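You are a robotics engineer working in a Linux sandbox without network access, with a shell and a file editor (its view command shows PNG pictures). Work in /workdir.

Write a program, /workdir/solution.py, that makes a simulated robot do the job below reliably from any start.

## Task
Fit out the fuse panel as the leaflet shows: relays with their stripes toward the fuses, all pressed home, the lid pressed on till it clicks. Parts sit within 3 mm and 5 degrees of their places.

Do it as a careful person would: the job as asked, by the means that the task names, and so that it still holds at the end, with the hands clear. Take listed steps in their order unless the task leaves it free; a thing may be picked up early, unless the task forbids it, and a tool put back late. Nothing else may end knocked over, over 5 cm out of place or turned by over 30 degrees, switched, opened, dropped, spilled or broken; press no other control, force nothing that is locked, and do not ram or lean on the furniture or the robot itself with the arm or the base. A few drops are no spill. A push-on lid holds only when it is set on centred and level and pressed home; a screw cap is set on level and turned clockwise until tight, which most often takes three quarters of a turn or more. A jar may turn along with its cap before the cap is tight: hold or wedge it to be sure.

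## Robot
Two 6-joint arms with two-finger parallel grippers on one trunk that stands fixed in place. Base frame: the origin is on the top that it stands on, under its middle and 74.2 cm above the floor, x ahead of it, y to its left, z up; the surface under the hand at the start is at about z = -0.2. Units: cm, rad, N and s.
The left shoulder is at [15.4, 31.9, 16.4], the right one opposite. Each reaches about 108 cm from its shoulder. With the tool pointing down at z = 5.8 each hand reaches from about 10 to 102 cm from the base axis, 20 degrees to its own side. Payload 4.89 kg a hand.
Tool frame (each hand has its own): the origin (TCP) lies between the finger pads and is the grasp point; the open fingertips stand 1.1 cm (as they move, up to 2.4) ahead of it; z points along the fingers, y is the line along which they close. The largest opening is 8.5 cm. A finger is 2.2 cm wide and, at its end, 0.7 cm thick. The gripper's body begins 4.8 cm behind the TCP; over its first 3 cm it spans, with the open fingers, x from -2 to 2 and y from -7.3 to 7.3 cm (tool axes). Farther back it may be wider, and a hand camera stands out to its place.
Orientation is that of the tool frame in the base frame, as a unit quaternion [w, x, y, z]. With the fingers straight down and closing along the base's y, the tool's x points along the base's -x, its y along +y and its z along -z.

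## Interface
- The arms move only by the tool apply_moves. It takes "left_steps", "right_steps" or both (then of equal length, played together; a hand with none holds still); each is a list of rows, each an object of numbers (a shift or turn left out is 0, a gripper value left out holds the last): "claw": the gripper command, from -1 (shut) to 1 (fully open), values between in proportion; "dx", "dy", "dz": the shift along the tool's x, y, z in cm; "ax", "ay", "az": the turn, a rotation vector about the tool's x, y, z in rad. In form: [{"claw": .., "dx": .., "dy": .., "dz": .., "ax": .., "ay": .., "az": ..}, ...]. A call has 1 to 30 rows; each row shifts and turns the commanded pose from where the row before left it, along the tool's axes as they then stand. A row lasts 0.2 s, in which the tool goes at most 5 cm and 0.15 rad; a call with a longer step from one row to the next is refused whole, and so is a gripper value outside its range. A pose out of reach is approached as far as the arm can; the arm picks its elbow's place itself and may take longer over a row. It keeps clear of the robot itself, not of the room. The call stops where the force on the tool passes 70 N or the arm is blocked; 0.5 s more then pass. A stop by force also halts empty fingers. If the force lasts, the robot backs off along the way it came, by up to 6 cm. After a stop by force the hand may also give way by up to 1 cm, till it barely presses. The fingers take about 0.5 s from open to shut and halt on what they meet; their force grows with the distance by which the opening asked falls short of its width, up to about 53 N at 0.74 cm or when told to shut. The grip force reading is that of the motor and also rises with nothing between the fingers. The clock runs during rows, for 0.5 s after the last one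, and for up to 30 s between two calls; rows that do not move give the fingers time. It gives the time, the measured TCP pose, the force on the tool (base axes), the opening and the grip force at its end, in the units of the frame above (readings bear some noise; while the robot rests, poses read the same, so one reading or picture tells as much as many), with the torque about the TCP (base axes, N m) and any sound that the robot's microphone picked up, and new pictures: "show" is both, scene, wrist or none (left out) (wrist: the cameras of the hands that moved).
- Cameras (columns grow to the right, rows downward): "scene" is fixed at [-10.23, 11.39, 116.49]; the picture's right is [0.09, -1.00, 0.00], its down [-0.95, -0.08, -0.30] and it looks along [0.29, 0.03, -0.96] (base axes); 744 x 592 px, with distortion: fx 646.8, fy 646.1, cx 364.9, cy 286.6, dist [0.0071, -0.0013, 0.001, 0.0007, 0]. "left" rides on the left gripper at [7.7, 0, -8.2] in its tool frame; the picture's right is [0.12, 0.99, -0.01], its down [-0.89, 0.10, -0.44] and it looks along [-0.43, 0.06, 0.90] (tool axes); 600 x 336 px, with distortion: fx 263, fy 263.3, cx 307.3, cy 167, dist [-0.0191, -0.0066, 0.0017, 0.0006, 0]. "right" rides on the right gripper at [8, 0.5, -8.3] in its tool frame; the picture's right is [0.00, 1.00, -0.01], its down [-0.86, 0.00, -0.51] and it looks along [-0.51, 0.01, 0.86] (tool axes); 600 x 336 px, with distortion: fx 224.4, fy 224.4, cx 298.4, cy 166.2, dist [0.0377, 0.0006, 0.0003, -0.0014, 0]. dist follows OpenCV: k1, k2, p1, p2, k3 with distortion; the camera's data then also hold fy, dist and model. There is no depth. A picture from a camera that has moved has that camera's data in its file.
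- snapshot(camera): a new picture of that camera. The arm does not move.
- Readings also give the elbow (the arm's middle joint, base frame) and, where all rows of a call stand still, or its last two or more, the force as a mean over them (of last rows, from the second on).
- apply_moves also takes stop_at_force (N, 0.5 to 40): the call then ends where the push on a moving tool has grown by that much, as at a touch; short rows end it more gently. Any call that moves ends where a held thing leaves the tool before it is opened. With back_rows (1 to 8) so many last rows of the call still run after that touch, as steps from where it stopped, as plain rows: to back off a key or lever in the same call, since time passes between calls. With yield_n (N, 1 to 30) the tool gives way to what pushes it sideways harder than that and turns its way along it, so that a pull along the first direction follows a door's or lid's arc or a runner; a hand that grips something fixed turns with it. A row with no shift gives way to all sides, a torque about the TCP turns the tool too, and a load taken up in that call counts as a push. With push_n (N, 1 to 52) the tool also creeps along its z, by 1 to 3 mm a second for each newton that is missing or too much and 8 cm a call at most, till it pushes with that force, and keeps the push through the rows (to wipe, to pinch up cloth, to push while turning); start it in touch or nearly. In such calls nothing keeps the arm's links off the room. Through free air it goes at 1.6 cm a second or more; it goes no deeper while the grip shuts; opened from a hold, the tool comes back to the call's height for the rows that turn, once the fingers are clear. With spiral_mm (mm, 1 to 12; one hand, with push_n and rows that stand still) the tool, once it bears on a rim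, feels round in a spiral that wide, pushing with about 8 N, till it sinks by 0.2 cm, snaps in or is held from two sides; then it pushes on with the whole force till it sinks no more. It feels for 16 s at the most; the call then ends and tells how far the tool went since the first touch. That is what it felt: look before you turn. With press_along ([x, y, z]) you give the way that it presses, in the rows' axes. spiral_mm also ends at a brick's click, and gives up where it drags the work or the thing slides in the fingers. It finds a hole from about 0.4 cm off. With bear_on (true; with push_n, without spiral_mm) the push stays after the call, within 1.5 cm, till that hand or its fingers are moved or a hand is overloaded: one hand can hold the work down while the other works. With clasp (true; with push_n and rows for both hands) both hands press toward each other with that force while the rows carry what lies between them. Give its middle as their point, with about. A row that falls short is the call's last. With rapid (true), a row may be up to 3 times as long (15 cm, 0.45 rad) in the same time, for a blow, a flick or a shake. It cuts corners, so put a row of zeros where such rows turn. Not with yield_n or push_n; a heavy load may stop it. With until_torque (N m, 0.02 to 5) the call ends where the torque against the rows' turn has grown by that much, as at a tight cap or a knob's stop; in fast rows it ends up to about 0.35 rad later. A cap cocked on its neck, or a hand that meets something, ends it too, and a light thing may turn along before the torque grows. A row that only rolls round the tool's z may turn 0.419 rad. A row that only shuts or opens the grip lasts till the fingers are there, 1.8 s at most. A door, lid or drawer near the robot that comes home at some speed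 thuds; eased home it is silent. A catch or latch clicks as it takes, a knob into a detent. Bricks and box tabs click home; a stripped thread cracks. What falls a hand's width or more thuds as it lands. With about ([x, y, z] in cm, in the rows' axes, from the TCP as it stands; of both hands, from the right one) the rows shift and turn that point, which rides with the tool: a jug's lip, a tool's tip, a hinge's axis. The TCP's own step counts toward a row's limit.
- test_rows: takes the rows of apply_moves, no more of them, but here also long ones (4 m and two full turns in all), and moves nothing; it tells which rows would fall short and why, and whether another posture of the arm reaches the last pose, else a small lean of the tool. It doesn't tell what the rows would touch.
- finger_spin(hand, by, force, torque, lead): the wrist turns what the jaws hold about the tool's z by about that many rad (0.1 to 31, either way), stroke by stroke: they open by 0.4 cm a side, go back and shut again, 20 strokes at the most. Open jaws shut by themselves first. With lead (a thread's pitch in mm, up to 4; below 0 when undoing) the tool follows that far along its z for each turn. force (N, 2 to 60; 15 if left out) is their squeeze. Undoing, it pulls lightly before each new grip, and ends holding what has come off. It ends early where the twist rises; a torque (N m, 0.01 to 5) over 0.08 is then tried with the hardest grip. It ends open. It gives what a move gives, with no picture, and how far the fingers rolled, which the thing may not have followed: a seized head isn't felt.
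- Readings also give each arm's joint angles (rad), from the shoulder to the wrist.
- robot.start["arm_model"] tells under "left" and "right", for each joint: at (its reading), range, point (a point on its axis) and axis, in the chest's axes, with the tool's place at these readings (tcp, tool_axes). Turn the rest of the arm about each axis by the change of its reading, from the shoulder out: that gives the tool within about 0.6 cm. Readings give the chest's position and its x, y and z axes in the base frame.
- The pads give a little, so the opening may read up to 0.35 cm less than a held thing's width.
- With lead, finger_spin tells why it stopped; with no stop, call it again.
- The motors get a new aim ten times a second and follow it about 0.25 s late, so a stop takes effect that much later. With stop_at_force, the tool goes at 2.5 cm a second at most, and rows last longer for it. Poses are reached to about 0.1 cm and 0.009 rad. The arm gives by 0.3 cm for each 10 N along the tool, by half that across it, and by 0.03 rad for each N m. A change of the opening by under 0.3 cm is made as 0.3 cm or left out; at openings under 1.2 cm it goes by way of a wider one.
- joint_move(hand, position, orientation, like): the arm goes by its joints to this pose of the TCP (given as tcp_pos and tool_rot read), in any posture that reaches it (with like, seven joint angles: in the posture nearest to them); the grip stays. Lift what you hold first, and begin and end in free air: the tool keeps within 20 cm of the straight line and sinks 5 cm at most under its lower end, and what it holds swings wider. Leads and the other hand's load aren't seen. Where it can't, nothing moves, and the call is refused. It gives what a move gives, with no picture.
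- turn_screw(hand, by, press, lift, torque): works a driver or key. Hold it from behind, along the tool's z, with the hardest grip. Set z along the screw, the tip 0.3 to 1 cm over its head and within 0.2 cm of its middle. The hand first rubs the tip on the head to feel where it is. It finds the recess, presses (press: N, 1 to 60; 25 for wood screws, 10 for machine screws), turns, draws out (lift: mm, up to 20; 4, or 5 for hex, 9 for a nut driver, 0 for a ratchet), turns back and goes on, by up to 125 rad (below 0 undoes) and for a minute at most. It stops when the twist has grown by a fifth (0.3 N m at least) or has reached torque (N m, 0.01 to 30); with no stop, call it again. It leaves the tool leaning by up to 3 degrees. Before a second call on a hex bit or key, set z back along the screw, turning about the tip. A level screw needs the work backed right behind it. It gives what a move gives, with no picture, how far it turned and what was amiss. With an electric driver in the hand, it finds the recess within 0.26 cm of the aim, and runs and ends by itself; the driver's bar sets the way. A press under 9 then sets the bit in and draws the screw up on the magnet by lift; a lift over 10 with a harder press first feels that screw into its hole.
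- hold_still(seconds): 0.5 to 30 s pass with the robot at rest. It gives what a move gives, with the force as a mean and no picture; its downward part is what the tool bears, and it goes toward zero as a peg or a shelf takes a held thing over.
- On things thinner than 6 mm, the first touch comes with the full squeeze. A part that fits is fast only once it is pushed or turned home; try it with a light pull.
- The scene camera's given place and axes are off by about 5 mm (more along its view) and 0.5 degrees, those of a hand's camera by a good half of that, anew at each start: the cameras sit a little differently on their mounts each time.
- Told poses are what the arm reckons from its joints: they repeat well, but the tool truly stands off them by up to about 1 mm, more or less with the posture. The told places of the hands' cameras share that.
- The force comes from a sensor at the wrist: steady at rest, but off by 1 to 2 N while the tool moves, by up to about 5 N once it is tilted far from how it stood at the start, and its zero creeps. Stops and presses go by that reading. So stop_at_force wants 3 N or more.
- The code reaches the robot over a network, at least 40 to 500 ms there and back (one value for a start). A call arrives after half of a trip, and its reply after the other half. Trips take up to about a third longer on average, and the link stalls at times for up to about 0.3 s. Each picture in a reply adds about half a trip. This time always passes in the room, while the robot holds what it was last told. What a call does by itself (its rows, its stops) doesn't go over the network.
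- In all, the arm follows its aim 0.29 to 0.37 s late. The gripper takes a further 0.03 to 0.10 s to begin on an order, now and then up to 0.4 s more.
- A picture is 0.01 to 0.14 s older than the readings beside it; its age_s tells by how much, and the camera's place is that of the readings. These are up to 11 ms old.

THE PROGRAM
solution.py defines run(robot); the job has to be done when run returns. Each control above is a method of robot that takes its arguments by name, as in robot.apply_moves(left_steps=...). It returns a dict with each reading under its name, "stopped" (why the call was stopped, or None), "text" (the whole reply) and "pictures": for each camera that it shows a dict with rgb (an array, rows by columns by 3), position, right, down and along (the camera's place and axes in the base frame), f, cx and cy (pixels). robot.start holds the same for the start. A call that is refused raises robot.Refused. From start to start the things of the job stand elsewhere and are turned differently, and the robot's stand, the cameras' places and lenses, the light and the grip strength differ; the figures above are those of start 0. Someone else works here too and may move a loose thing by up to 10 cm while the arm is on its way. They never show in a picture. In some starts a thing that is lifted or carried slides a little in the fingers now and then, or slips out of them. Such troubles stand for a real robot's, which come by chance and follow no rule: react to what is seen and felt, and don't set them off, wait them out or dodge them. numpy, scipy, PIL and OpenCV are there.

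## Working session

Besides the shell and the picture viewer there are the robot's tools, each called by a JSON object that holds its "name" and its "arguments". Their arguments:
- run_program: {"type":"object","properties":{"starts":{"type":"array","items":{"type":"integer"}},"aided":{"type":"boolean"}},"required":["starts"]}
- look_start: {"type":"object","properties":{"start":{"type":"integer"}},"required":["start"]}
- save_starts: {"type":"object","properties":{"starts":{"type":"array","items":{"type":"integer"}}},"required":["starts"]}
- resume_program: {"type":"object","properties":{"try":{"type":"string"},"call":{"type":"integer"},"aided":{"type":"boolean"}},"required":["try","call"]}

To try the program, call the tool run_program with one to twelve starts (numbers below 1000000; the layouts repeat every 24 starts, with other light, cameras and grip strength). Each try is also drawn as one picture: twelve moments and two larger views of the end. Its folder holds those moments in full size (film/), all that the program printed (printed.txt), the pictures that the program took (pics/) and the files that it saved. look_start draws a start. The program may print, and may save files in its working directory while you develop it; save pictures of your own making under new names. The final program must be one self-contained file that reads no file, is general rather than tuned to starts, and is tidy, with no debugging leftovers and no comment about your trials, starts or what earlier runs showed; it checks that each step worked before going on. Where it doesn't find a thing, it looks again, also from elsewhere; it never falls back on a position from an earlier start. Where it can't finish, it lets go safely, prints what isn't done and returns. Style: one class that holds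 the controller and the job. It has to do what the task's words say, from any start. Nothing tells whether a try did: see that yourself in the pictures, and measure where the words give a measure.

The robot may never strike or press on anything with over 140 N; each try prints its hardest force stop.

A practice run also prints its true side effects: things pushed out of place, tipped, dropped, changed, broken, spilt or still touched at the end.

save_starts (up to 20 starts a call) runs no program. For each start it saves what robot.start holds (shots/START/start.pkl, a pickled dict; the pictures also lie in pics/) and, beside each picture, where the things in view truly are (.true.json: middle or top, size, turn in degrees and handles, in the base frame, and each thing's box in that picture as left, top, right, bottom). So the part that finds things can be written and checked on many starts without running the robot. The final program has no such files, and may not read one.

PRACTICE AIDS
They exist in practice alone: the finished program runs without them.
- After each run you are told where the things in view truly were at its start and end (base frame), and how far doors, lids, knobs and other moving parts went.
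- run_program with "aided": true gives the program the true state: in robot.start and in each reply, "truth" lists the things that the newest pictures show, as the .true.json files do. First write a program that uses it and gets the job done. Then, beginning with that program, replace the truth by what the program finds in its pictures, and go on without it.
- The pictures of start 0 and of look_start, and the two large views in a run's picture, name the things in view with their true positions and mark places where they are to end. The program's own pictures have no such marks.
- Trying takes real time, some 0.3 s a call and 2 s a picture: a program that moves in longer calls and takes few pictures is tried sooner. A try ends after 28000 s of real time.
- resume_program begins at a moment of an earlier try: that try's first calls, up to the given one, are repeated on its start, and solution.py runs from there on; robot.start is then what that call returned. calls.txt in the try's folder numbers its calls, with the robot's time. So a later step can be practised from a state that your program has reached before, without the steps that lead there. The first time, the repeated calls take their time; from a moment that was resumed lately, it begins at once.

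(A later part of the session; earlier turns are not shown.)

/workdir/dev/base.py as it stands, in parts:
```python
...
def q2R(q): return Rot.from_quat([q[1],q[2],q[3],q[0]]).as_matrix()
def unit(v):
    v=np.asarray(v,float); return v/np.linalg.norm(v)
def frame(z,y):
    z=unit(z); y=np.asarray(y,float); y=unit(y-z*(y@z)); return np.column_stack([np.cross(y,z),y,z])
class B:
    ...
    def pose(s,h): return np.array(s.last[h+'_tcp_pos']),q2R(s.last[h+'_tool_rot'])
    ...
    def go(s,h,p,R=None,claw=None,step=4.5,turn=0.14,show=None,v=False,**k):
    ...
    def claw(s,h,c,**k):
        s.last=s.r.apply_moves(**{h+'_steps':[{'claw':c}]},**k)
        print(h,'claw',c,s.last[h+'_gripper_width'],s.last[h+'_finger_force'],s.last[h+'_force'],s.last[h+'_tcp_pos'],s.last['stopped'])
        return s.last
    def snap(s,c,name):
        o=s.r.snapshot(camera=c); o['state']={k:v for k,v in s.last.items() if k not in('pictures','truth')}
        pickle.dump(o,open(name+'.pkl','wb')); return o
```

```bash
cd /workdir && ls -R runs/004_start0 && cut -c1-400 runs/004_start0/printed.txt | tail -n +2 && head -5 runs/004_start0/calls.txt | cut -c1-300 && python3 -c "
import pickle,cv2,numpy as np
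ims=[pickle.load(open(f'runs/004_start0/p{i}.pkl','rb'))['pictures']['right']['rgb'][::-1,::-1,::-1] for i in range(1,7)]
im=np.vstack([np.hstack(ims[i:i+2]) for i in (0,2,4)])
cv2.imwrite('tmp/a.png',cv2.resize(im,None,fx=1.4,fy=1.4,interpolation=cv2.INTER_CUBIC))
"
```

```text
runs/004_start0:
calls.txt
film
film.png
p1.pkl
p2.pkl
p3.pkl
p4.pkl
p5.pkl
p6.pkl
pics
printed.txt
s1.pkl
solution.py

runs/004_start0/film:
00_0s.png
01_0s.png
02_6s.png
03_6s.png
04_6s.png
05_6s.png
06_12s.png
07_12s.png
08_18s.png
09_18s.png
10_22s.png
11_22s.png

runs/004_start0/pics:
000_left.json
000_left.png
000_right.json
000_right.png
000_scene.json
000_scene.png
005_scene.json
005_scene.png
008_right.json
008_right.png
011_right.json
011_right.png
013_right.json
013_right.png
015_right.json
015_right.png
019_right.json
019_right.png
022_right.json
022_right.png
right t 1.3 -> [35  0 30] err [-0.04  0.03 -0.08] [ 0.    -0.004 -0.002] F [0.4, 0.2, 0.0] w 8.53 None
time: 1.3
left_tcp_pos: [47.22, 62.3, 28.09]
left_tool_rot: [0.0, 0.001, 1.0, 0.0]
left_force: [-0.1, 0.1, 0.2]
left_wrist_torque: [0.0, -0.01, -0.01]
left_gripper_width: 8.53
left_finger_force: 0.1
left_joint angles: [-0.754, -0.112, 0.0, 1.845, 1.733, 1.571, -0.754]
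left_elbow: [2.99, 38.3, 58.59]
right_tcp_pos: [34.96, 0.03, 29.92]
right_tool_rot: [0.002, 0.001, 1.0, 0.0]
right_force: [0.4, 0.2, 0.0]
right_wrist_torque: [-0.03, 0.06, 0.0]
right_gripper_width: 8.53
right_finger_force: 0.1
right_joint angles: [0.703, 0.007, 0.0, 1.686, 1.696, 1.573, 0.705]
right_elbow: [5.8, -41.29, 58.88]
right joints allow a turn about the tool's z of: [2.269, -3.665]
chest position: [-0.01, 0.0, 16.39]
chest axes: [[1.0, -0.0001, 0.0], [0.0001, 1.0, 0.0], [0.0, 0.0, 1.0]]
right t 3.4 -> [ 35 -30  30] err [ 0.03 -0.04 -0.07] [ 0.006  0.    -0.002] F [0.0, 0.1, -0.2] w 8.53 None
right t 5.5 -> [ 35 -60  30] err [ 0.05 -0.11 -0.03] [ 0.004  0.    -0.002] F [0.0, 0.0, 0.6] w 8.53 None
taken dict_keys(['stopped', 'text', 'taken', 'truth', 'pictures', 'state'])
right t 7.8 -> [ 35 -30  30] err [-0.04 -0.02 -0.01] [-0.006  0.    -0.002] F [0.4, -0.3, 0.1] w 8.53 None
right t 10.5 -> [28  8 20] err [-0.07 -0.01 -0.02] [-0.002  0.    -0.002] F [0.1, 0.1, 0.3] w 8.53 None
right t 11.9 -> [28  8  9] err [-0.01 -0.09 -0.08] [-0.002  0.    -0.002] F [-0.1, -0.1, 0.4] w 8.53 None
right t 13.6 -> [31  8  7] err [ 0.05 -0.1  -0.01] [ 0.002 -0.001  0.001] F [-0.4, -1.8, -0.3] w 8.53 None
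right claw -1 0.0 40.2 [-0.2, -1.8, -0.6] [31.05, 7.9, 6.98] None
right claw 1 8.53 0.0 [0.0, -1.4, -0.3] [31.05, 7.9, 6.98] None
right t 18.4 -> [41  4  6] err [-0.02 -0.01  0.08] [0.002 0.    0.004] F [-0.5, 0.2, 0.3] w 8.53 None
right t 19.8 -> [38  0 18] err [-0.07 -0.09 -0.04] [ 0.004 -0.004  0.004] F [0.6, -0.3, -0.4] w 8.53 None
right t 21.2 -> [48 -1 12] err [ 0.   -0.07 -0.05] [-0.     0.003  0.002] F [0.4, 0.7, -0.1] w 8.53 None
{'stopped': None, 'text': "right hand would fall short: row 3 (row 3: the arm would meet the robot's body; short by 9.6 cm and 0.035 rad; no clear posture reaches the last pose from here; it does with the tool turned by [-0.524, 0.0, 0.0] rad about the base axes)", 'right hand would fall short': "row 3 (row 3: the arm would meet the robot's body; short by 9.6 cm and 0.035 rad; no clear posture rea
{'stopped': None, 'text': "right hand would fall short: row 9 (row 9: the arm would meet the robot's body; short by 4.8 cm and 0.017 rad; no clear posture reaches the last pose from here; it does with the tool turned by [-0.524, 0.0, 0.0] rad about the base axes)", 'right hand would fall short': "row 9 (row 9: the arm would meet the robot's body; short by 4.8 cm and 0.017 rad; no clear posture rea
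{'stopped': None, 'text': 'every row is in reach', 'every row is in reach': '', 'truth': [{'name': 'blade fuse', 'centre': [43.0, 6.1, 0.3], 'size': [2.9, 0.9, 3.4], 'yaw': -10.0, 'tilt': 90, 'foot_top_z': [-0.2, 0.7]}, {'name': 'blade fuse', 'centre': [49.4, 29.4, 0.3], 'size': [2.9, 0.9, 3.4], 'yaw': 141.0, 'tilt': 90, 'foot_top_z': [-0.2, 0.7]}, {'name': 'blade fuse', 'centre': [10.2, 24.3, 0.3
1 1.3 s apply_moves
2 3.4 s apply_moves
3 5.5 s apply_moves
4 5.6 s snapshot
5 7.8 s apply_moves
```

View /workdir/tmp/a.png

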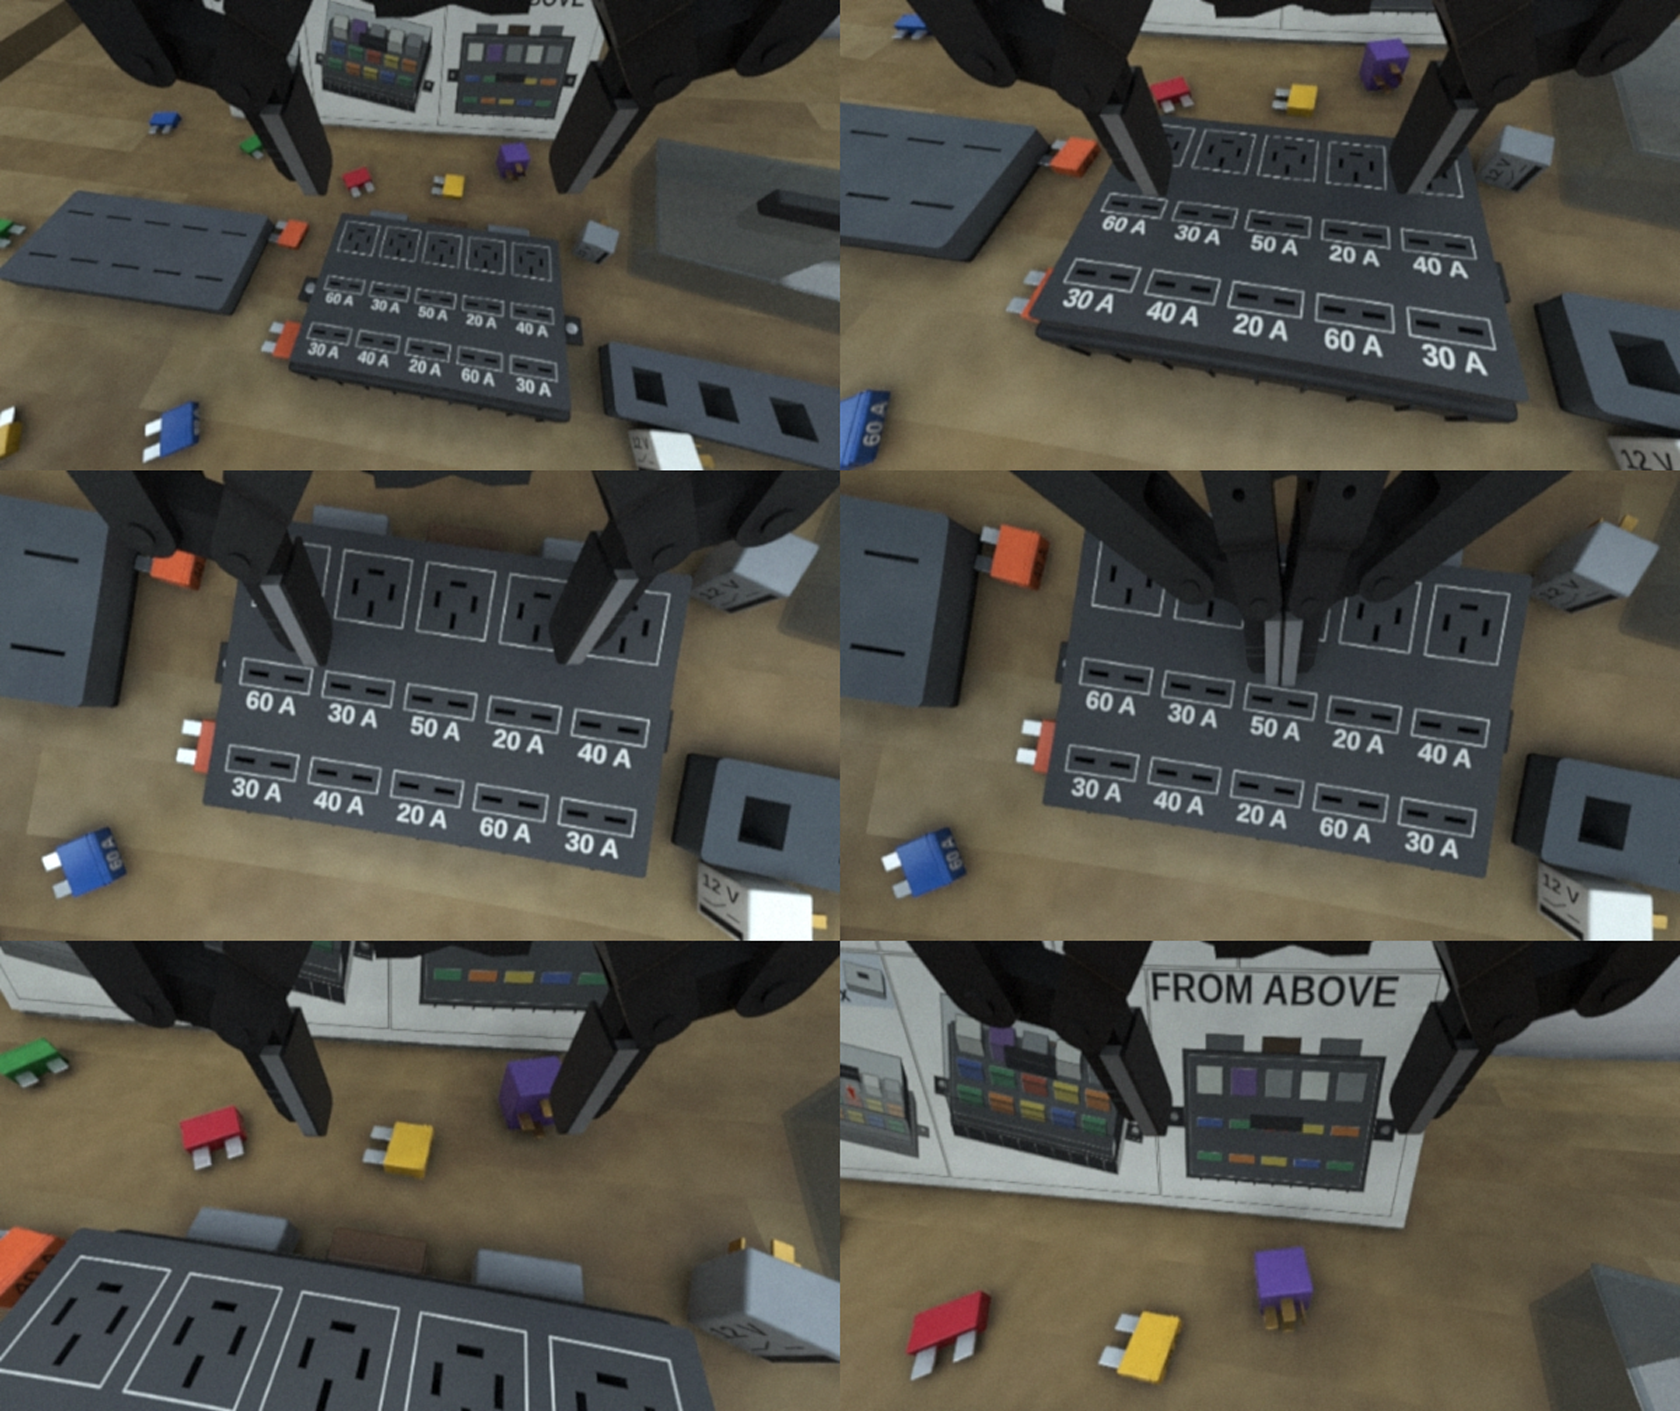

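View /workdir/runs/004_start0/film.png

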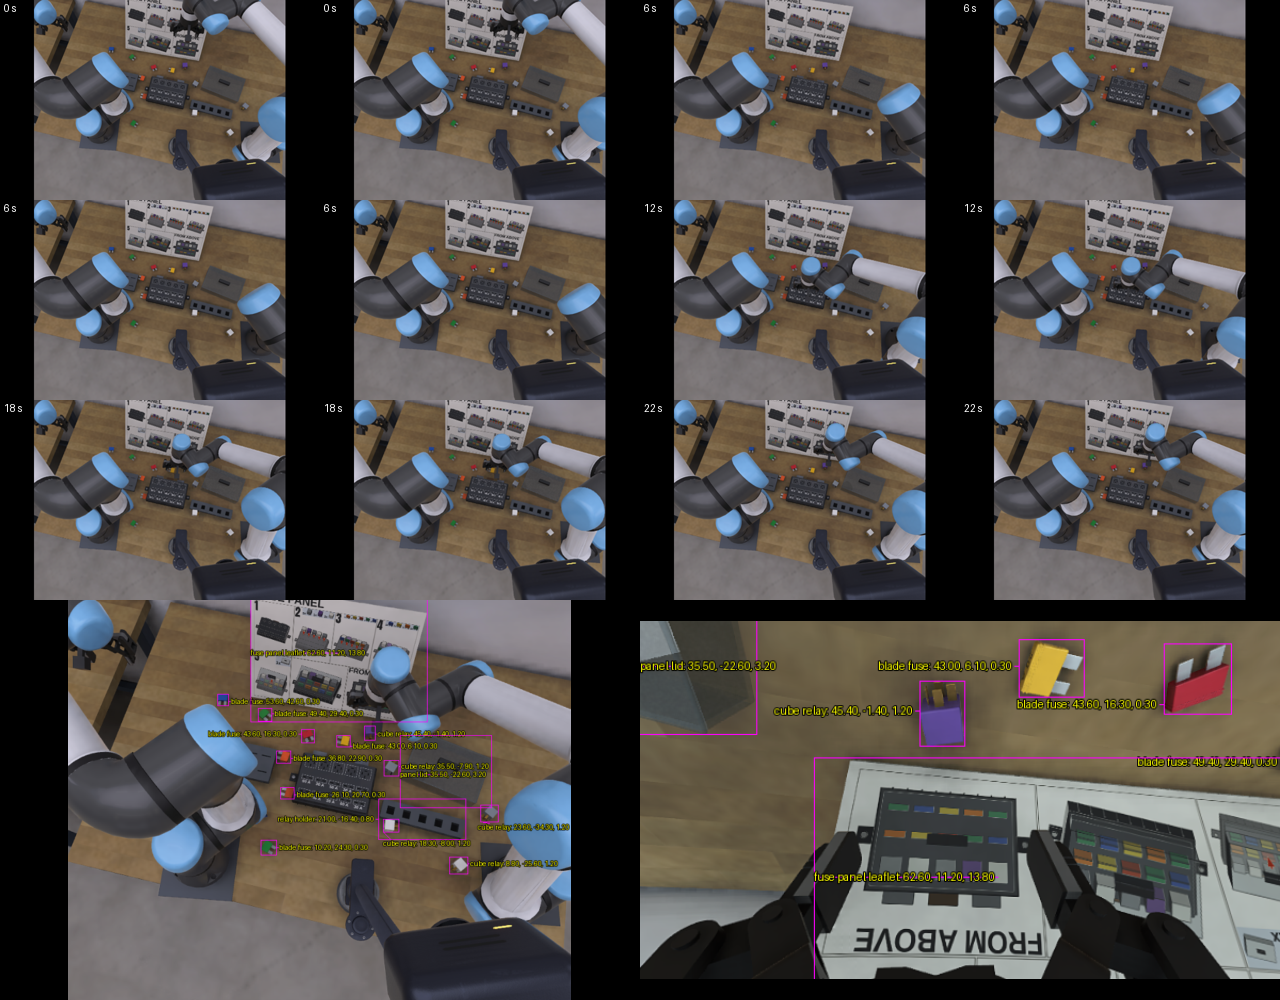

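```bash
cd /workdir && python3 -c "
import pickle,numpy as np
from scipy.spatial.transform import Rotation as Rot
np.set_printoptions(precision=2,suppress=True)
for s in range(24):
    d=pickle.load(open(f'shots/{s}/start.pkl','rb'))
    o=[]
    for h in ('left','right'):
        q=d[h+'_tool_rot'];R=Rot.from_quat(q[1:]+q[:1]).as_matrix();p=d['pictures'][h]
        o+=[R.T@(p['position']-d[h+'_tcp_pos']),R.T@p['along'],p['f']]
    print(s,*o,d['pictures']['scene']['f'], d['left_joint angles'][5],d['right_joint angles'][5])
" ; python3 -c "import PIL.Image as I; print(I.open('/workdir/runs/004_start0/film/11_22s.png').size)"; pip list 2>/dev/null | head -60 | tr '\n' ' ' | tr -s ' '; free -g
```

```text
0 [ 7.66  0.08 -8.31] [-0.43  0.06  0.9 ] 263.0 [ 8.04  0.33 -8.35] [-0.51  0.01  0.86] 224.4 646.8 1.571 1.571
1 [ 7.6  -0.26 -8.62] [-0.41 -0.07  0.91] 235.5 [ 8.49 -0.43 -8.4 ] [-0.4   0.03  0.91] 202.2 467.7 1.573 1.573
2 [ 7.56 -0.48 -8.52] [-0.38  0.    0.92] 233.4 [ 7.69 -0.38 -8.48] [-0.36 -0.04  0.93] 251.0 588.2 1.571 1.571
3 [ 7.66 -0.5  -8.04] [-0.36 -0.05  0.93] 245.5 [ 7.95  0.31 -8.47] [-0.39  0.04  0.92] 266.2 608.8 1.571 1.569
4 [ 8.1  -0.12 -8.3 ] [-0.45  0.06  0.89] 209.2 [ 7.95  0.18 -8.66] [-0.39  0.02  0.92] 264.5 540.8 1.571 1.571
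5 [ 7.75  0.08 -8.07] [-0.4  -0.04  0.91] 235.8 [ 8.54 -0.39 -8.59] [-0.38  0.02  0.92] 249.8 679.4 1.571 1.571
6 [ 8.29 -0.46 -8.21] [-0.48  0.06  0.87] 211.1 [ 7.91  0.3  -8.55] [-0.43 -0.05  0.9 ] 228.9 790.1 1.571 1.571
7 [ 7.69 -0.24 -8.17] [-0.41  0.02  0.91] 216.9 [ 7.87 -0.56 -8.42] [-0.41 -0.04  0.91] 216.4 645.7 1.571 1.569
8 [ 7.86 -0.07 -8.05] [-0.38 -0.02  0.93] 239.4 [ 8.13  0.43 -8.79] [-0.35 -0.06  0.93] 230.8 774.5 1.571 1.571
9 [ 7.49  0.73 -8.17] [-0.37 -0.04  0.93] 192.2 [ 7.74 -0.05 -8.21] [-0.39  0.07  0.92] 203.9 453.5 1.573 1.571
10 [ 7.96 -0.39 -8.63] [-0.36 -0.06  0.93] 256.1 [ 7.64  0.27 -8.25] [-0.38 -0.    0.92] 263.0 603.5 1.571 1.571
11 [ 7.88  0.68 -8.01] [-0.47 -0.05  0.88] 238.9 [ 7.84  0.36 -8.22] [-0.49  0.03  0.87] 222.7 730.6 1.571 1.571
12 [ 7.55 -0.29 -8.04] [-0.42  0.01  0.91] 238.0 [ 7.58  0.39 -8.1 ] [-0.45  0.02  0.89] 237.4 568.0 1.571 1.567
13 [ 7.49 -0.22 -8.18] [-0.42  0.05  0.91] 236.8 [ 7.43  0.33 -8.17] [-0.39  0.06  0.92] 248.8 636.5 1.571 1.571
14 [ 7.93 -0.46 -8.7 ] [-0.36 -0.02  0.93] 231.9 [ 7.7  -0.41 -8.44] [-0.36  0.    0.93] 243.8 531.3 1.573 1.571
15 [ 7.93 -0.44 -8.18] [-0.39 -0.04  0.92] 242.1 [ 7.47  0.09 -8.16] [-0.47  0.06  0.88] 245.3 509.9 1.571 1.571
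16 [ 7.63  0.16 -8.41] [-0.47 -0.04  0.88] 206.0 [ 7.7  -0.38 -8.37] [-0.44  0.04  0.89] 231.4 736.0 1.571 1.571
17 [ 8.   -0.42 -8.72] [-0.4   0.06  0.92] 236.3 [ 7.62 -0.56 -8.49] [-0.49 -0.04  0.87] 229.3 806.0 1.571 1.571
18 [ 7.4   0.56 -8.33] [-0.35 -0.03  0.93] 227.9 [ 8.3   0.22 -8.32] [-0.38  0.06  0.92] 228.9 749.6 1.571 1.569
19 [ 7.94 -0.17 -8.32] [-0.5  -0.01  0.87] 223.9 [ 8.11  0.39 -8.69] [-0.38 -0.01  0.93] 238.9 522.3 1.571 1.571
20 [ 8.19  0.   -8.34] [-0.37  0.01  0.93] 249.6 [ 7.75 -0.61 -8.57] [-0.45  0.01  0.89] 226.6 572.4 1.571 1.571
21 [ 7.59  0.1  -8.42] [-0.4  -0.02  0.91] 209.2 [ 8.45  0.41 -8.66] [-0.36 -0.03  0.93] 205.8 398.8 1.571 1.571
22 [ 7.59 -0.13 -8.61] [-0.5   0.04  0.87] 238.5 [ 7.78 -0.08 -8.16] [-0.48  0.06  0.87] 215.9 625.5 1.571 1.569
23 [ 7.96  0.6  -8.16] [-0.44 -0.    0.9 ] 240.9 [ 8.55 -0.48 -8.54] [-0.37  0.07  0.93] 232.3 774.5 1.571 1.571
(640, 400)
               total        used        free      shared  buff/cache   available
Mem:               3           0           3           0           0           3
Swap:              0           0           0
```

{"name": "save_starts", "arguments": {"starts": [24,48,37,43]}}

```text
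shots/24: start.pkl, pics/000_scene.true.json, pics/000_right.true.json, pics/000_left.true.json
shots/48: start.pkl, pics/000_scene.true.json, pics/000_right.true.json, pics/000_left.true.json
shots/37: start.pkl, pics/000_scene.true.json, pics/000_right.true.json, pics/000_left.true.json
shots/43: start.pkl, pics/000_scene.true.json, pics/000_right.true.json, pics/000_left.true.json
```

```bash
cd /workdir && python3 -c "
import pickle,cv2,numpy as np
ims=[]
for s in (24,48,37,43):
    d=pickle.load(open(f'shots/{s}/start.pkl','rb'))
    im=d['pictures']['scene']['rgb'][:,:,::-1].copy()
    cv2.putText(im,str(s),(10,580),0,1,(0,0,255),2)
    ims.append(im); print(d['left_tcp_pos'],d['right_tcp_pos'])
cv2.imwrite('tmp/a.png',np.vstack([np.hstack(ims[:2]),np.hstack(ims[2:])]))
import json
for s in (0,24,48):
    print([(t['centre'],t['yaw'],t['size'][0]) for t in json.load(open(f'shots/{s}/pics/000_scene.true.json'))['things']])
"
cat > dev/kin.py <<'EOF'
import numpy as np
SG={'left':-1,'right':1}
EZ=np.array([0,0,1.])
LO=np.array([-2.967,-1.658,0.035,-1.152,-2.967,-3.054]);HI=np.array([2.967,1.954,2.862,4.764,2.967,3.054])
def fk(h,q):
    s=SG[h];ph=s*q[0];u=np.array([np.cos(ph),np.sin(ph),0]);n=np.array([-np.sin(ph),np.cos(ph),0])
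    b=np.array([6,-42*s,16.4]);el=b+42.5*(np.sin(q[1])*u+np.cos(q[1])*EZ)+s*.7*n
    w1=el+39.2*(np.sin(q[1]+q[2])*u+np.cos(q[1]+q[2])*EZ);w2=w1+s*12.7*n
    ps=q[1]+q[2]-q[3];e=np.cos(ps)*u-np.sin(ps)*EZ;d=-np.cos(ps)*EZ-np.sin(ps)*u
    z=d*np.sin(q[4])+s*n*np.cos(q[4]);w3=w2+10*e
    x=-e*np.cos(q[5])+s*np.cross(z,-e)*np.sin(q[5])
    return w3+24.2*z,np.column_stack([x,np.cross(z,x),z])
def ik(h,p,R,flip=1):
    s=SG[h];z=R[:,2];w=np.asarray(p)-24.2*z-[6,-42*s,16.4];r=np.hypot(w[0],w[1])
    if r<13.4: return None
    ph=np.arctan2(w[1],w[0])-np.arcsin(s*13.4/r);u=np.array([np.cos(ph),np.sin(ph),0]);n=np.array([-np.sin(ph),np.cos(ph),0])
    q5=flip*np.arccos(s*z@n);d=(z-s*n*np.cos(q5))/np.sin(q5);ps=np.arctan2(-d@u,-d[2]);e=np.cos(ps)*u-np.sin(ps)*EZ
    v=w-10*e;a,b=v@u,v[2];c=(a*a+b*b-42.5**2-39.2**2)/(2*42.5*39.2)
    if abs(c)>1: return None
    q3=np.arccos(c);q2=np.arctan2(a,b)-np.arctan2(39.2*np.sin(q3),42.5+39.2*c)
    q6=np.arctan2(s*np.cross(z,-e)@R[:,0],-e@R[:,0])
    return np.array([s*ph,q2,q3,q2+q3-ps,q5,q6])
EOF
python3 -c "
import sys;sys.path.insert(0,'dev')
from kin import *;from base import *
np.set_printoptions(precision=3,suppress=True)
for i in range(1,7):
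    o=pickle.load(open(f'runs/004_start0/p{i}.pkl','rb'));st=o['state'];q=np.delete(st['right_joint angles'],2);p,R=fk('right',q);Rt=q2R(st['right_tool_rot']);pc=o['pictures']['right']
    print(p-st['right_tcp_pos'],Rot.from_matrix(R.T@Rt).as_rotvec(),ik('right',p,R)-q,Rt.T@(pc['position']-st['right_tcp_pos']),Rt.T@pc['along'])
"
```

```text
[38.68, 51.84, 28.38] [38.66, 3.65, 35.03]
[37.55, 48.33, 27.64] [38.5, 5.29, 33.36]
[45.36, 62.9, 33.66] [47.47, 0.84, 32.47]
[57.89, 37.38, 26.44] [60.03, -11.04, 24.74]
[([43.0, 6.1, 0.3], -10.0, 2.9), ([49.4, 29.4, 0.3], 141.0, 2.9), ([10.2, 24.3, 0.3], 152.0, 2.9), ([36.9, 51.4, 0.3], 166.0, 2.9), ([36.8, 22.9, 0.3], -14.0, 2.9), ([26.1, 20.7, 0.3], -10.0, 2.9), ([43.6, 16.3, 0.3], 116.0, 2.9), ([53.6, 42.6, 0.3], 92.0, 2.9), ([8.8, -25.6, 1.2], 131.0, 2.8), ([18.3, -8.0, 1.2], 48.0, 2.8), ([45.4, -1.4, 1.2], -173.0, 2.8), ([35.5, -7.9, 1.2], -29.0, 2.8), ([23.6, -34.3, 1.2], 140.0, 2.8), ([35.5, -22.6, 3.2], 70.0, 20.8), ([62.6, 11.2, 13.8], -97.0, 44.1), ([34.8, 35.7, 0.8], -99.0, 20.9)]
[([19.5, 40.2, 0.3], -63.0, 2.9), ([43.0, 6.1, 0.3], -10.0, 2.9), ([49.4, 29.4, 0.3], 141.0, 2.9), ([36.9, 51.4, 0.3], 166.0, 2.9), ([37.2, 24.2, 2.2], 14.0, 2.9), ([26.1, 20.8, 0.3], -10.0, 2.9), ([43.6, 16.3, 0.3], 116.0, 2.9), ([53.6, 42.6, 0.3], 92.0, 2.9), ([8.8, -25.6, 1.2], 131.0, 2.8), ([18.1, -7.9, 1.2], -174.0, 2.8), ([45.4, -1.4, 1.2], -173.0, 2.8), ([35.5, -7.9, 1.2], -29.0, 2.8), ([23.6, -34.3, 1.2], 140.0, 2.8), ([35.5, -22.6, 3.2], 70.0, 20.8), ([34.8, 35.7, 0.8], -99.0, 20.9), ([62.6, 11.2, 13.8], -97.0, 44.1)]
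[([19.5, 40.2, 0.3], -63.0, 2.9), ([43.0, 6.1, 0.3], -10.0, 2.9), ([49.4, 29.4, 0.3], 141.0, 2.9), ([36.9, 51.4, 0.3], 166.0, 2.9), ([37.3, 24.2, 2.2], 13.0, 2.9), ([26.1, 20.8, 0.3], -10.0, 2.9), ([43.6, 16.3, 0.3], 116.0, 2.9), ([53.6, 42.6, 0.3], 92.0, 2.9), ([19.5, 27.6, 0.3], 22.0, 2.9), ([8.8, -25.6, 1.2], 131.0, 2.8), ([18.4, -7.5, 1.2], 73.0, 2.8), ([45.4, -1.4, 1.2], -173.0, 2.8), ([35.5, -7.9, 1.2], -29.0, 2.8), ([23.6, -34.3, 1.2], 140.0, 2.8), ([35.5, -22.6, 3.2], 70.0, 20.8), ([34.8, 35.7, 0.8], -99.0, 20.9)]
[ 0.051 -0.054 -0.046] [-0.001  0.001  0.   ] [ 0. -0.  0. -0.  0.  0.] [ 8.041  0.297 -8.381] [-0.506  0.013  0.862]
[0.014 0.047 0.078] [0.003 0.001 0.001] [ 0. -0.  0. -0.  0.  0.] [ 8.051  0.297 -8.411] [-0.506  0.013  0.862]
[0.025 0.004 0.04 ] [ 0.001 -0.002 -0.   ] [ 0.  0. -0. -0.  0.  0.] [ 8.012  0.351 -8.368] [-0.504  0.012  0.864]
[0.027 0.006 0.018] [ 0.001 -0.001  0.002] [0. 0. 0. 0. 0. 0.] [ 8.022  0.34  -8.363] [-0.505  0.013  0.863]
[0.048 0.059 0.071] [0.002 0.002 0.   ] [-0.  0.  0.  0.  0. -0.] [ 8.079  0.329 -8.319] [-0.507  0.011  0.862]
[-0.004 -0.05  -0.012] [-0.    -0.002 -0.001] [ 0. -0.  0.  0.  0.  0.] [ 8.07   0.328 -8.397] [-0.506  0.011  0.862]
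```

View /workdir/tmp/a.png

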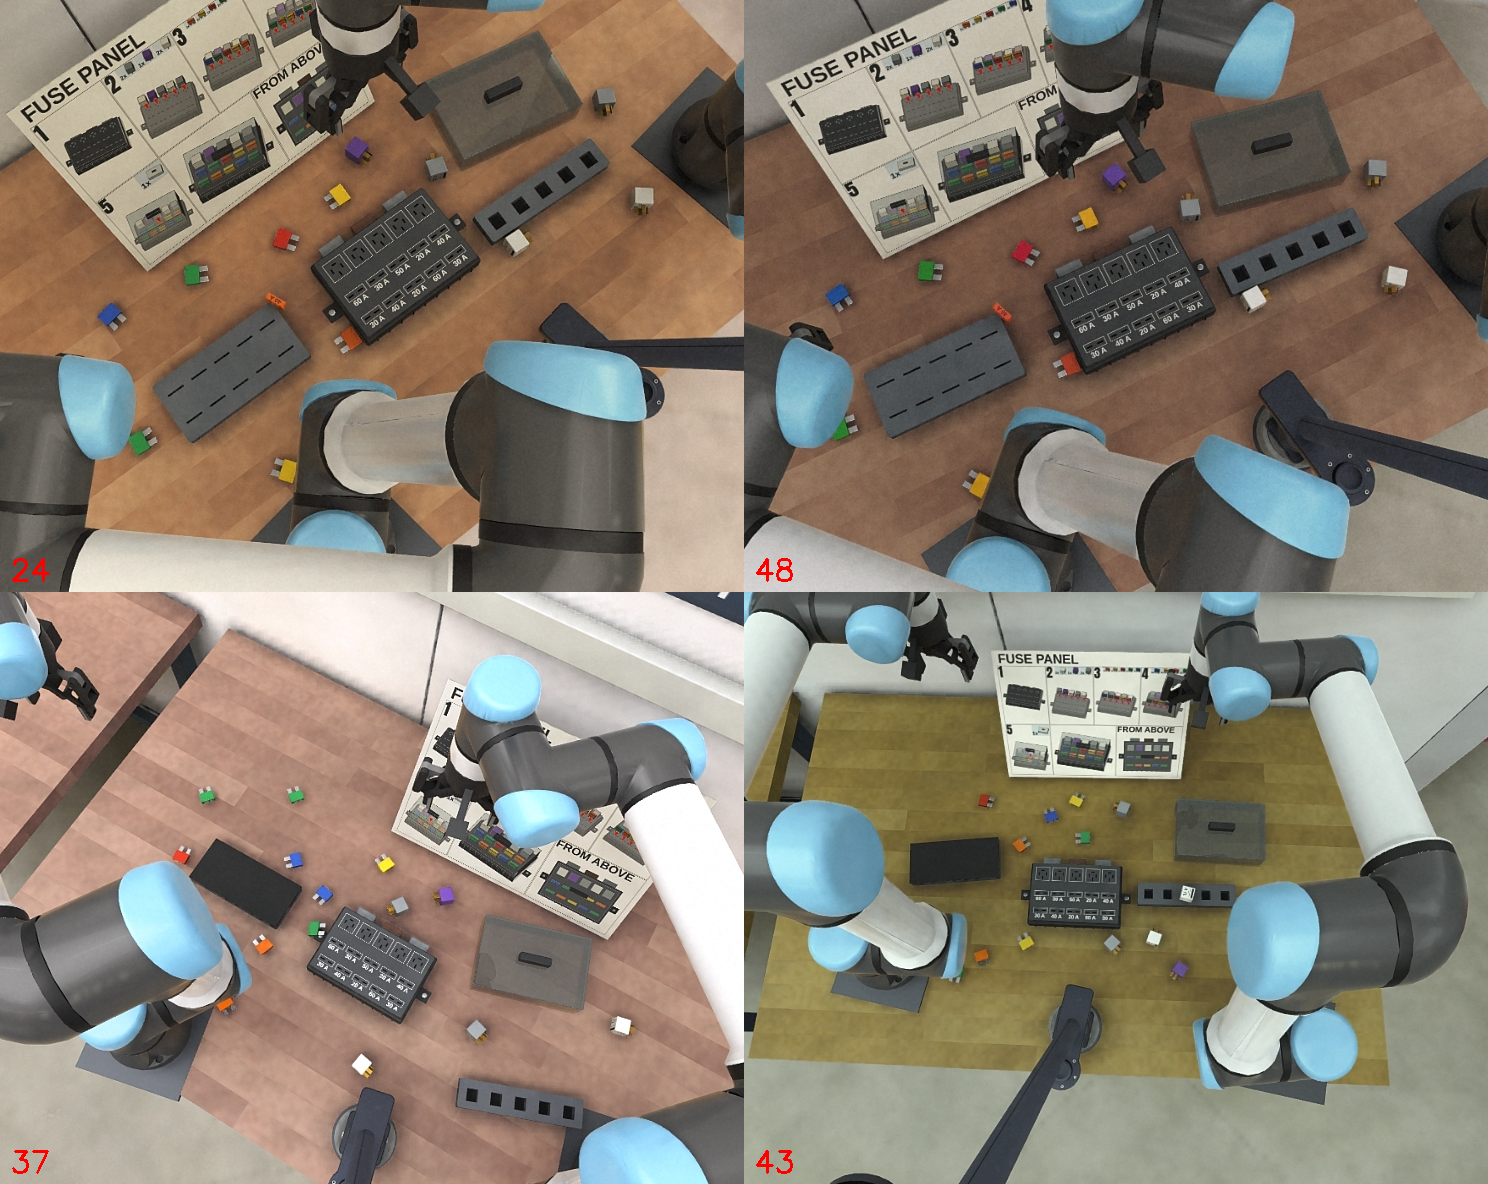

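```bash
cd /workdir && cat >> dev/base.py <<'EOF'
    def q(s,h): return np.delete(s.last[h+'_joint angles'],2)
    def gj(s,h,p,R,claw=None):
        p0,R0=s.cmd[h]; q0=ik(h,p0,R0); q1=ik(h,p,R)
        assert q1 is not None and (q1>LO).all() and (q1<HI).all(),(h,p,q1)
        P=[fk(h,q0+(q1-q0)*t) for t in np.linspace(0,1,301)]
        rows=[];a=(p0,R0)
        for i in range(1,301):
            if i==300 or np.linalg.norm(P[i+1][0]-a[0])>4.8 or Rot.from_matrix(a[1].T@P[i+1][1]).magnitude()>.145:
                rows.append(dict(zip(('dx','dy','dz','ax','ay','az'),map(float,[*(a[1].T@(P[i][0]-a[0])),*Rot.from_matrix(a[1].T@P[i][1]).as_rotvec()]))));a=P[i]
        if claw is not None: rows[0]['claw']=claw
        rows+=[{'dx':0}]*2
        for i in range(0,len(rows),30):
            s.last=s.r.apply_moves(**{h+'_steps':rows[i:i+30]})
            if s.last['stopped']: break
        pp,RR=s.pose(h)
        print(h,'J t',s.last['time'],'->',np.round(p,2),'err',np.round(pp-p,2),np.round(Rot.from_matrix(RR@R.T).as_rotvec(),3),'q',np.round(q1,2),s.last['stopped'])
        s.cmd[h]=(pp,RR) if s.last['stopped'] else (np.asarray(p,float),R)
    def mount(s,h):
        d=s.r.start;R=q2R(d[h+'_tool_rot']);p=d['pictures'][h]
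        return R.T@(p['position']-d[h+'_tcp_pos']),R.T@np.column_stack([p['right'],p['down'],p['along']])
    def aim(s,h,eye,tgt,right):
        t,Rc=s.mount(h);z=unit(np.array(tgt,float)-eye);x=unit(np.array(right)-z*(z@right));C=np.column_stack([x,np.cross(z,x),z])
        R=C@Rc.T;R=Rot.from_matrix(R).as_matrix();return np.array(eye)-R@t,R
EOF
cat dev/kin.py dev/base.py - > solution.py <<'EOF'
def run(robot):
    b=B(robot);t0=time.time()
    D=frame([0,0,-1],[0,1,0])
    c=np.array([28.5,7.5,3.])
    park={'right':[35,-50,30],'left':[35,55,30]}
    b.go('right',[35,0,30],D);b.gj('right',park['right'],D)
    for h in('left','right'):
        b.gj(h,[30,8,22],D)
        for i,(off,yaw) in enumerate([((0,0,18),0),((0,0,19),1.2),((0,0,19),-1.2),((-8,0,17),0),((0,8,18),0),((0,-8,18),0),((0,0,30),0)]):
            r=np.array([-np.sin(yaw),np.cos(yaw),0]);dn=np.array([np.cos(yaw),np.sin(yaw),0])
            p,R=b.aim(h,c+off-2*dn,c-2*dn,r)
            if p[2]<6: p[2]=6
            b.gj(h,p,R);b.snap(h,f'cal_{h}{i}')
        b.gj(h,[30,8,22],D)
        b.gj(h,park[h],D)
    print('real',time.time()-t0)
    b.gj('right',[30,-12,15],frame([0,0,-1],[0,1,0]))
    p,R=b.aim('left',[27,22,28],[27,-12,28],[1,0,0]);b.gj('left',p,R);b.snap('left','g1')
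    b.gj('right',[30,-12,15],frame([0,0,-1],[-1,0,0]));b.snap('left','g2')
    b.claw('right',-0.2);b.snap('left','g3');b.claw('right',-1);b.snap('left','g4')
    for c_ in(-0.9,-0.8,-0.6,-0.4,-0.2,0,0.2,0.5,0.8,1): b.claw('right',c_)
    b.gj('right',park['right'],D)
    p,R=b.aim('left',[30,20,30],[0,0,25],[0.5,-1,0]);b.gj('left',p,R);b.snap('left','m1')
    b.snap('scene','s1')
    print('real',time.time()-t0)
EOF
cat > dev/dry.py <<'EOF'
import sys,pickle,copy;sys.path.insert(0,'.');sys.path.insert(0,'dev')
import solution as S, numpy as np
from scipy.spatial.transform import Rotation as Rot
class Fake:
    def __init__(s,n): s.start=pickle.load(open(f'/workdir/shots/{n}/start.pkl','rb'));s.st=copy.deepcopy(s.start)
    def apply_moves(s,**k):
        for h in('left','right'):
            p=np.array(s.st[h+'_tcp_pos']);R=S.q2R(s.st[h+'_tool_rot'])
            for r in k.get(h+'_steps',[]):
                p=p+R@[r.get(a,0) for a in('dx','dy','dz')];R=R@Rot.from_rotvec([r.get(a,0) for a in('ax','ay','az')]).as_matrix()
            s.st[h+'_tcp_pos']=list(p);s.st[h+'_tool_rot']=list(np.roll(Rot.from_matrix(R).as_quat(),1))
        return dict(s.st)
    def snapshot(s,camera): return dict(s.st)
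    def test_rows(s,**k): return {'text':''}
    def hold_still(s,**k): return dict(s.st)
import os;os.chdir('tmp')
S.run(Fake(int(sys.argv[1])))
EOF
python3 dev/dry.py 0 | grep -v claw | cut -c1-170 | sed 's/err.*q/q/'
```

```text
right t 0.0 -> [35  0 30] err [ 0.  0. -0.] [ 0.  0. -0.] F [0.0, 0.0, 0.0] w 8.53 None
right J t 0.0 -> [ 35 -50  30] q [-0.73 -0.55  2.08  1.53  1.57 -0.73] None
left J t 0.0 -> [30  8 22] q [ 0.63 -0.19  2.07  1.88  1.57  0.63] None
left J t 0.0 -> [29.72  6.39 10.23] q [0.52 0.14 2.04 1.8  1.34 0.36] None
left J t 0.0 -> [29.98  8.24 11.23] q [ 0.34 -0.14  2.42  2.28  1.12  1.42] None
left J t 0.0 -> [27.91  5.95 11.23] q [ 0.8   0.2   1.93  1.71  1.73 -0.49] None
left J t 0.0 -> [26.01  6.39 11.62] q [ 0.71 -0.08  2.28  2.2   1.55  0.59] None
left J t 0.0 -> [29.72 10.11 11.61] q [ 0.25 -0.04  2.26  1.84  1.08 -0.06] None
left J t 0.0 -> [29.72  2.86 10.7 ] q [0.72 0.36 1.74 1.51 1.55 0.69] None
left J t 0.0 -> [29.72  6.39 22.23] q [0.52 0.01 1.85 1.47 1.34 0.36] None
left J t 0.0 -> [30  8 22] q [ 0.63 -0.19  2.07  1.88  1.57  0.63] None
left J t 0.0 -> [35 55 30] q [-0.86 -0.5   2.06  1.56  1.57 -0.86] None
right J t 0.0 -> [30  8 22] q [0.88 0.16 1.73 1.89 1.57 0.88] None
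right J t 0.0 -> [29.21  7.05  9.73] q [0.73 0.41 1.72 1.71 1.24 0.65] None
right J t 0.0 -> [29.18  7.99 10.73] q [ 0.95  0.54  1.47  1.49  1.71 -0.21] None
right J t 0.0 -> [28.33  6.68 10.73] q [0.65 0.17 2.21 2.52 1.06 1.89] None
right J t 0.0 -> [25.75  7.05 10.96] q [0.9  0.23 1.93 2.1  1.51 0.9 ] None
right J t 0.0 -> [29.21 10.51 10.89] q [0.86 0.64 1.32 1.3  1.42 0.92] None
right J t 0.0 -> [29.21  3.66 10.52] q [0.55 0.24 2.02 1.95 0.98 0.34] None
right J t 0.0 -> [29.21  7.05 21.73] q [0.73 0.29 1.54 1.42 1.24 0.65] None
right J t 0.0 -> [30  8 22] q [0.88 0.16 1.73 1.89 1.57 0.88] None
right J t 0.0 -> [ 35 -50  30] q [-0.73 -0.55  2.08  1.53  1.57 -0.73] None
real 0.5458800792694092
right J t 0.0 -> [ 30 -12  15] q [ 0.54 -0.2   2.27  2.07  1.57  0.54] None
left J t 0.0 -> [25.89 11.23 31.22] q [-0.23 -0.8   2.36  1.09  0.51 -2.21] None
right J t 0.0 -> [ 30 -12  15] q [ 0.54 -0.2   2.27  2.07  1.57 -1.03] None
right J t 0.0 -> [ 35 -50  30] q [-0.73 -0.55  2.08  1.53  1.57 -0.73] None
left J t 0.0 -> [20.1  14.81 31.69] q [ 0.09 -0.32  1.99  0.81  1.03 -2.86] None
real 0.6829328536987305
```

{"name": "run_program", "arguments": {"starts": [0], "aided": true}}

```text
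start 0: the program ran to its end; ended at 95 s after 59 calls; force stops 0; side effects: none; picture: runs/006_start0/film.png
truly, at the start (base frame, cm): blade fuse middle [43.0, 6.1, 0.3], turned -10.0 degrees; blade fuse middle [49.4, 29.4, 0.3], turned 141.0 degrees; blade fuse middle [10.2, 24.3, 0.3], turned 152.0 degrees; blade fuse middle [36.9, 51.4, 0.3], turned 166.0 degrees; blade fuse middle [36.8, 22.9, 0.3], turned -14.0 degrees; blade fuse middle [26.1, 20.7, 0.3], turned -10.0 degrees; blade fuse middle [43.6, 16.3, 0.3], turned 116.0 degrees; blade fuse middle [53.6, 42.6, 0.3], turned 92.0 degrees; cube relay middle [8.8, -25.6, 1.2], turned 131.0 degrees; cube relay middle [18.3, -8.0, 1.2], turned 48.0 degrees; cube relay middle [45.4, -1.4, 1.2], turned -173.0 degrees; cube relay middle [35.5, -7.9, 1.2], turned -29.0 degrees; cube relay middle [23.6, -34.3, 1.2], turned 140.0 degrees; panel lid middle [35.5, -22.6, 3.2], turned 70.0 degrees; fuse panel leaflet middle [62.6, 11.2, 13.8], turned -97.0 degrees; fuse holder middle [34.8, 35.7, 0.8], turned -99.0 degrees
truly, at the end (base frame, cm): blade fuse middle [19.5, 40.2, 0.3], turned -63.0 degrees; blade fuse middle [43.0, 6.1, 0.3], turned -10.0 degrees; blade fuse middle [10.2, 24.3, 0.3], turned 152.0 degrees; blade fuse middle [36.9, 51.4, 0.3], turned 166.0 degrees; blade fuse middle [36.8, 22.9, 0.3], turned -14.0 degrees; blade fuse middle [26.1, 20.7, 0.3], turned -10.0 degrees; blade fuse middle [43.6, 16.3, 0.3], turned 116.0 degrees; blade fuse middle [53.6, 42.6, 0.3], turned 92.0 degrees; blade fuse middle [19.6, 27.6, 0.3], turned 22.0 degrees; cube relay middle [8.8, -25.6, 1.2], turned 131.0 degrees; cube relay middle [18.3, -8.0, 1.2], turned 48.0 degrees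; cube relay middle [45.4, -1.4, 1.2], turned -173.0 degrees; cube relay middle [35.5, -7.9, 1.2], turned -29.0 degrees; cube relay middle [23.6, -34.3, 1.2], turned 140.0 degrees; panel lid middle [35.5, -22.6, 3.2], turned 70.0 degrees; fuse holder middle [34.8, 35.7, 0.8], turned -99.0 degrees
2 1.71 1.24 0.65] None
right J t 43.2 -> [29.18  7.99 10.73] err [ 0.    0.04 -0.02] [-0.006  0.003  0.001] q [ 0.95  0.54  1.47  1.49  1.71 -0.21] None
right J t 48.1 -> [28.33  6.68 10.73] err [ 0.01 -0.03 -0.02] [-0.003  0.002  0.002] q [0.65 0.17 2.21 2.52 1.06 1.89] None
right J t 51.1 -> [25.75  7.05 10.96] err [ 0.01 -0.01 -0.01] [-0.002 -0.003 -0.002] q [0.9  0.23 1.93 2.1  1.51 0.9 ] None
right J t 53.4 -> [29.21 10.51 10.89] err [ 0.    0.01 -0.03] [-0.003  0.002  0.003] q [0.86 0.64 1.32 1.3  1.42 0.92] None
right J t 55.9 -> [29.21  3.66 10.52] err [-0.01  0.03  0.  ] [ 0.    -0.006  0.003] q [0.55 0.24 2.02 1.95 0.98 0.34] None
right J t 57.8 -> [29.21  7.05 21.73] err [-0.01 -0.01 -0.01] [-0.001 -0.001  0.002] q [0.73 0.29 1.54 1.42 1.24 0.65] None
right J t 59.8 -> [30  8 22] err [ 0.    0.01 -0.01] [-0.004  0.     0.002] q [0.88 0.16 1.73 1.89 1.57 0.88] None
right J t 64.0 -> [ 35 -50  30] err [ 0.06 -0.03  0.04] [-0.002  0.     0.002] q [-0.73 -0.55  2.08  1.53  1.57 -0.73] None
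real 40.60342717170715
right J t 67.1 -> [ 30 -12  15] err [ 0.02  0.03 -0.01] [-0.002 -0.002  0.002] q [ 0.54 -0.2   2.27  2.07  1.57  0.54] None
left J t 71.0 -> [25.89 11.23 31.22] err [0.06 0.04 0.02] [0.001 0.002 0.   ] q [-0.23 -0.8   2.36  1.09  0.51 -2.21] None
right J t 74.7 -> [ 30 -12  15] err [ 0.02  0.03 -0.03] [0.001 0.001 0.   ] q [ 0.54 -0.2   2.27  2.07  1.57 -1.03] None
right claw -0.2 3.41 0.2 [0.8, 0.4, -0.3] [30.02, -11.97, 14.97] None
right claw -1 0.0 40.9 [0.7, 0.1, -0.6] [30.02, -11.97, 14.97] None
right claw -0.9 0.4 0.1 [0.6, 0.3, -0.5] [30.01, -11.97, 14.97] None
right claw -0.8 0.81 0.1 [0.6, -0.2, -0.4] [30.01, -11.97, 14.96] None
right claw -0.6 1.67 0.1 [0.7, -0.1, -0.3] [30.01, -11.96, 14.96] None
right claw -0.4 2.6 0.0 [0.6, 0.0, -0.4] [30.01, -11.96, 14.96] None
right claw -0.2 3.41 0.2 [0.8, 0.1, -0.9] [30.01, -11.96, 14.95] None
right claw 0 4.28 0.1 [1.1, 0.2, -0.6] [30.01, -11.96, 14.95] None
right claw 0.2 5.08 0.1 [0.7, 0.1, -0.7] [30.01, -11.96, 14.95] None
right claw 0.5 6.39 0.0 [0.7, 0.2, -0.4] [30.01, -11.96, 14.94] None
right claw 0.8 7.69 0.1 [1.0, 0.2, -0.5] [30.01, -11.96, 14.94] None
right claw 1 8.49 0.1 [0.7, 0.1, -0.5] [29.99, -11.95, 14.9] None
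right J t 92.5 -> [ 35 -50  30] err [0.02 0.02 0.  ] [-0.002  0.002  0.006] q [-0.73 -0.55  2.08  1.53  1.57 -0.73] None
left J t 95.0 -> [20.1  14.81 31.69] err [ 0.11  0.02 -0.05] [0.002 0.001 0.003] q [ 0.09 -0.32  1.99  0.81  1.03 -2.86] None
real 61.1527533531189
```

```bash
cd /workdir && python3 -c "
import pickle,cv2,numpy as np
L=lambda n,c='left':pickle.load(open(f'runs/006_start0/{n}.pkl','rb'))['pictures'][c]['rgb'][::-1,::-1,::-1]
ims=[cv2.resize((255*(L(n)[20:320,190:400]/255.)**.6).astype(np.uint8),None,fx=2,fy=2,interpolation=cv2.INTER_CUBIC) for n in('g1','g2','g4')]
top=np.hstack(ims);bot=cv2.resize(L('m1'),(top.shape[1],int(336*top.shape[1]/600)))
cv2.imwrite('tmp/a.png',np.vstack([top,bot]))
"
```

```text
(no output)
```

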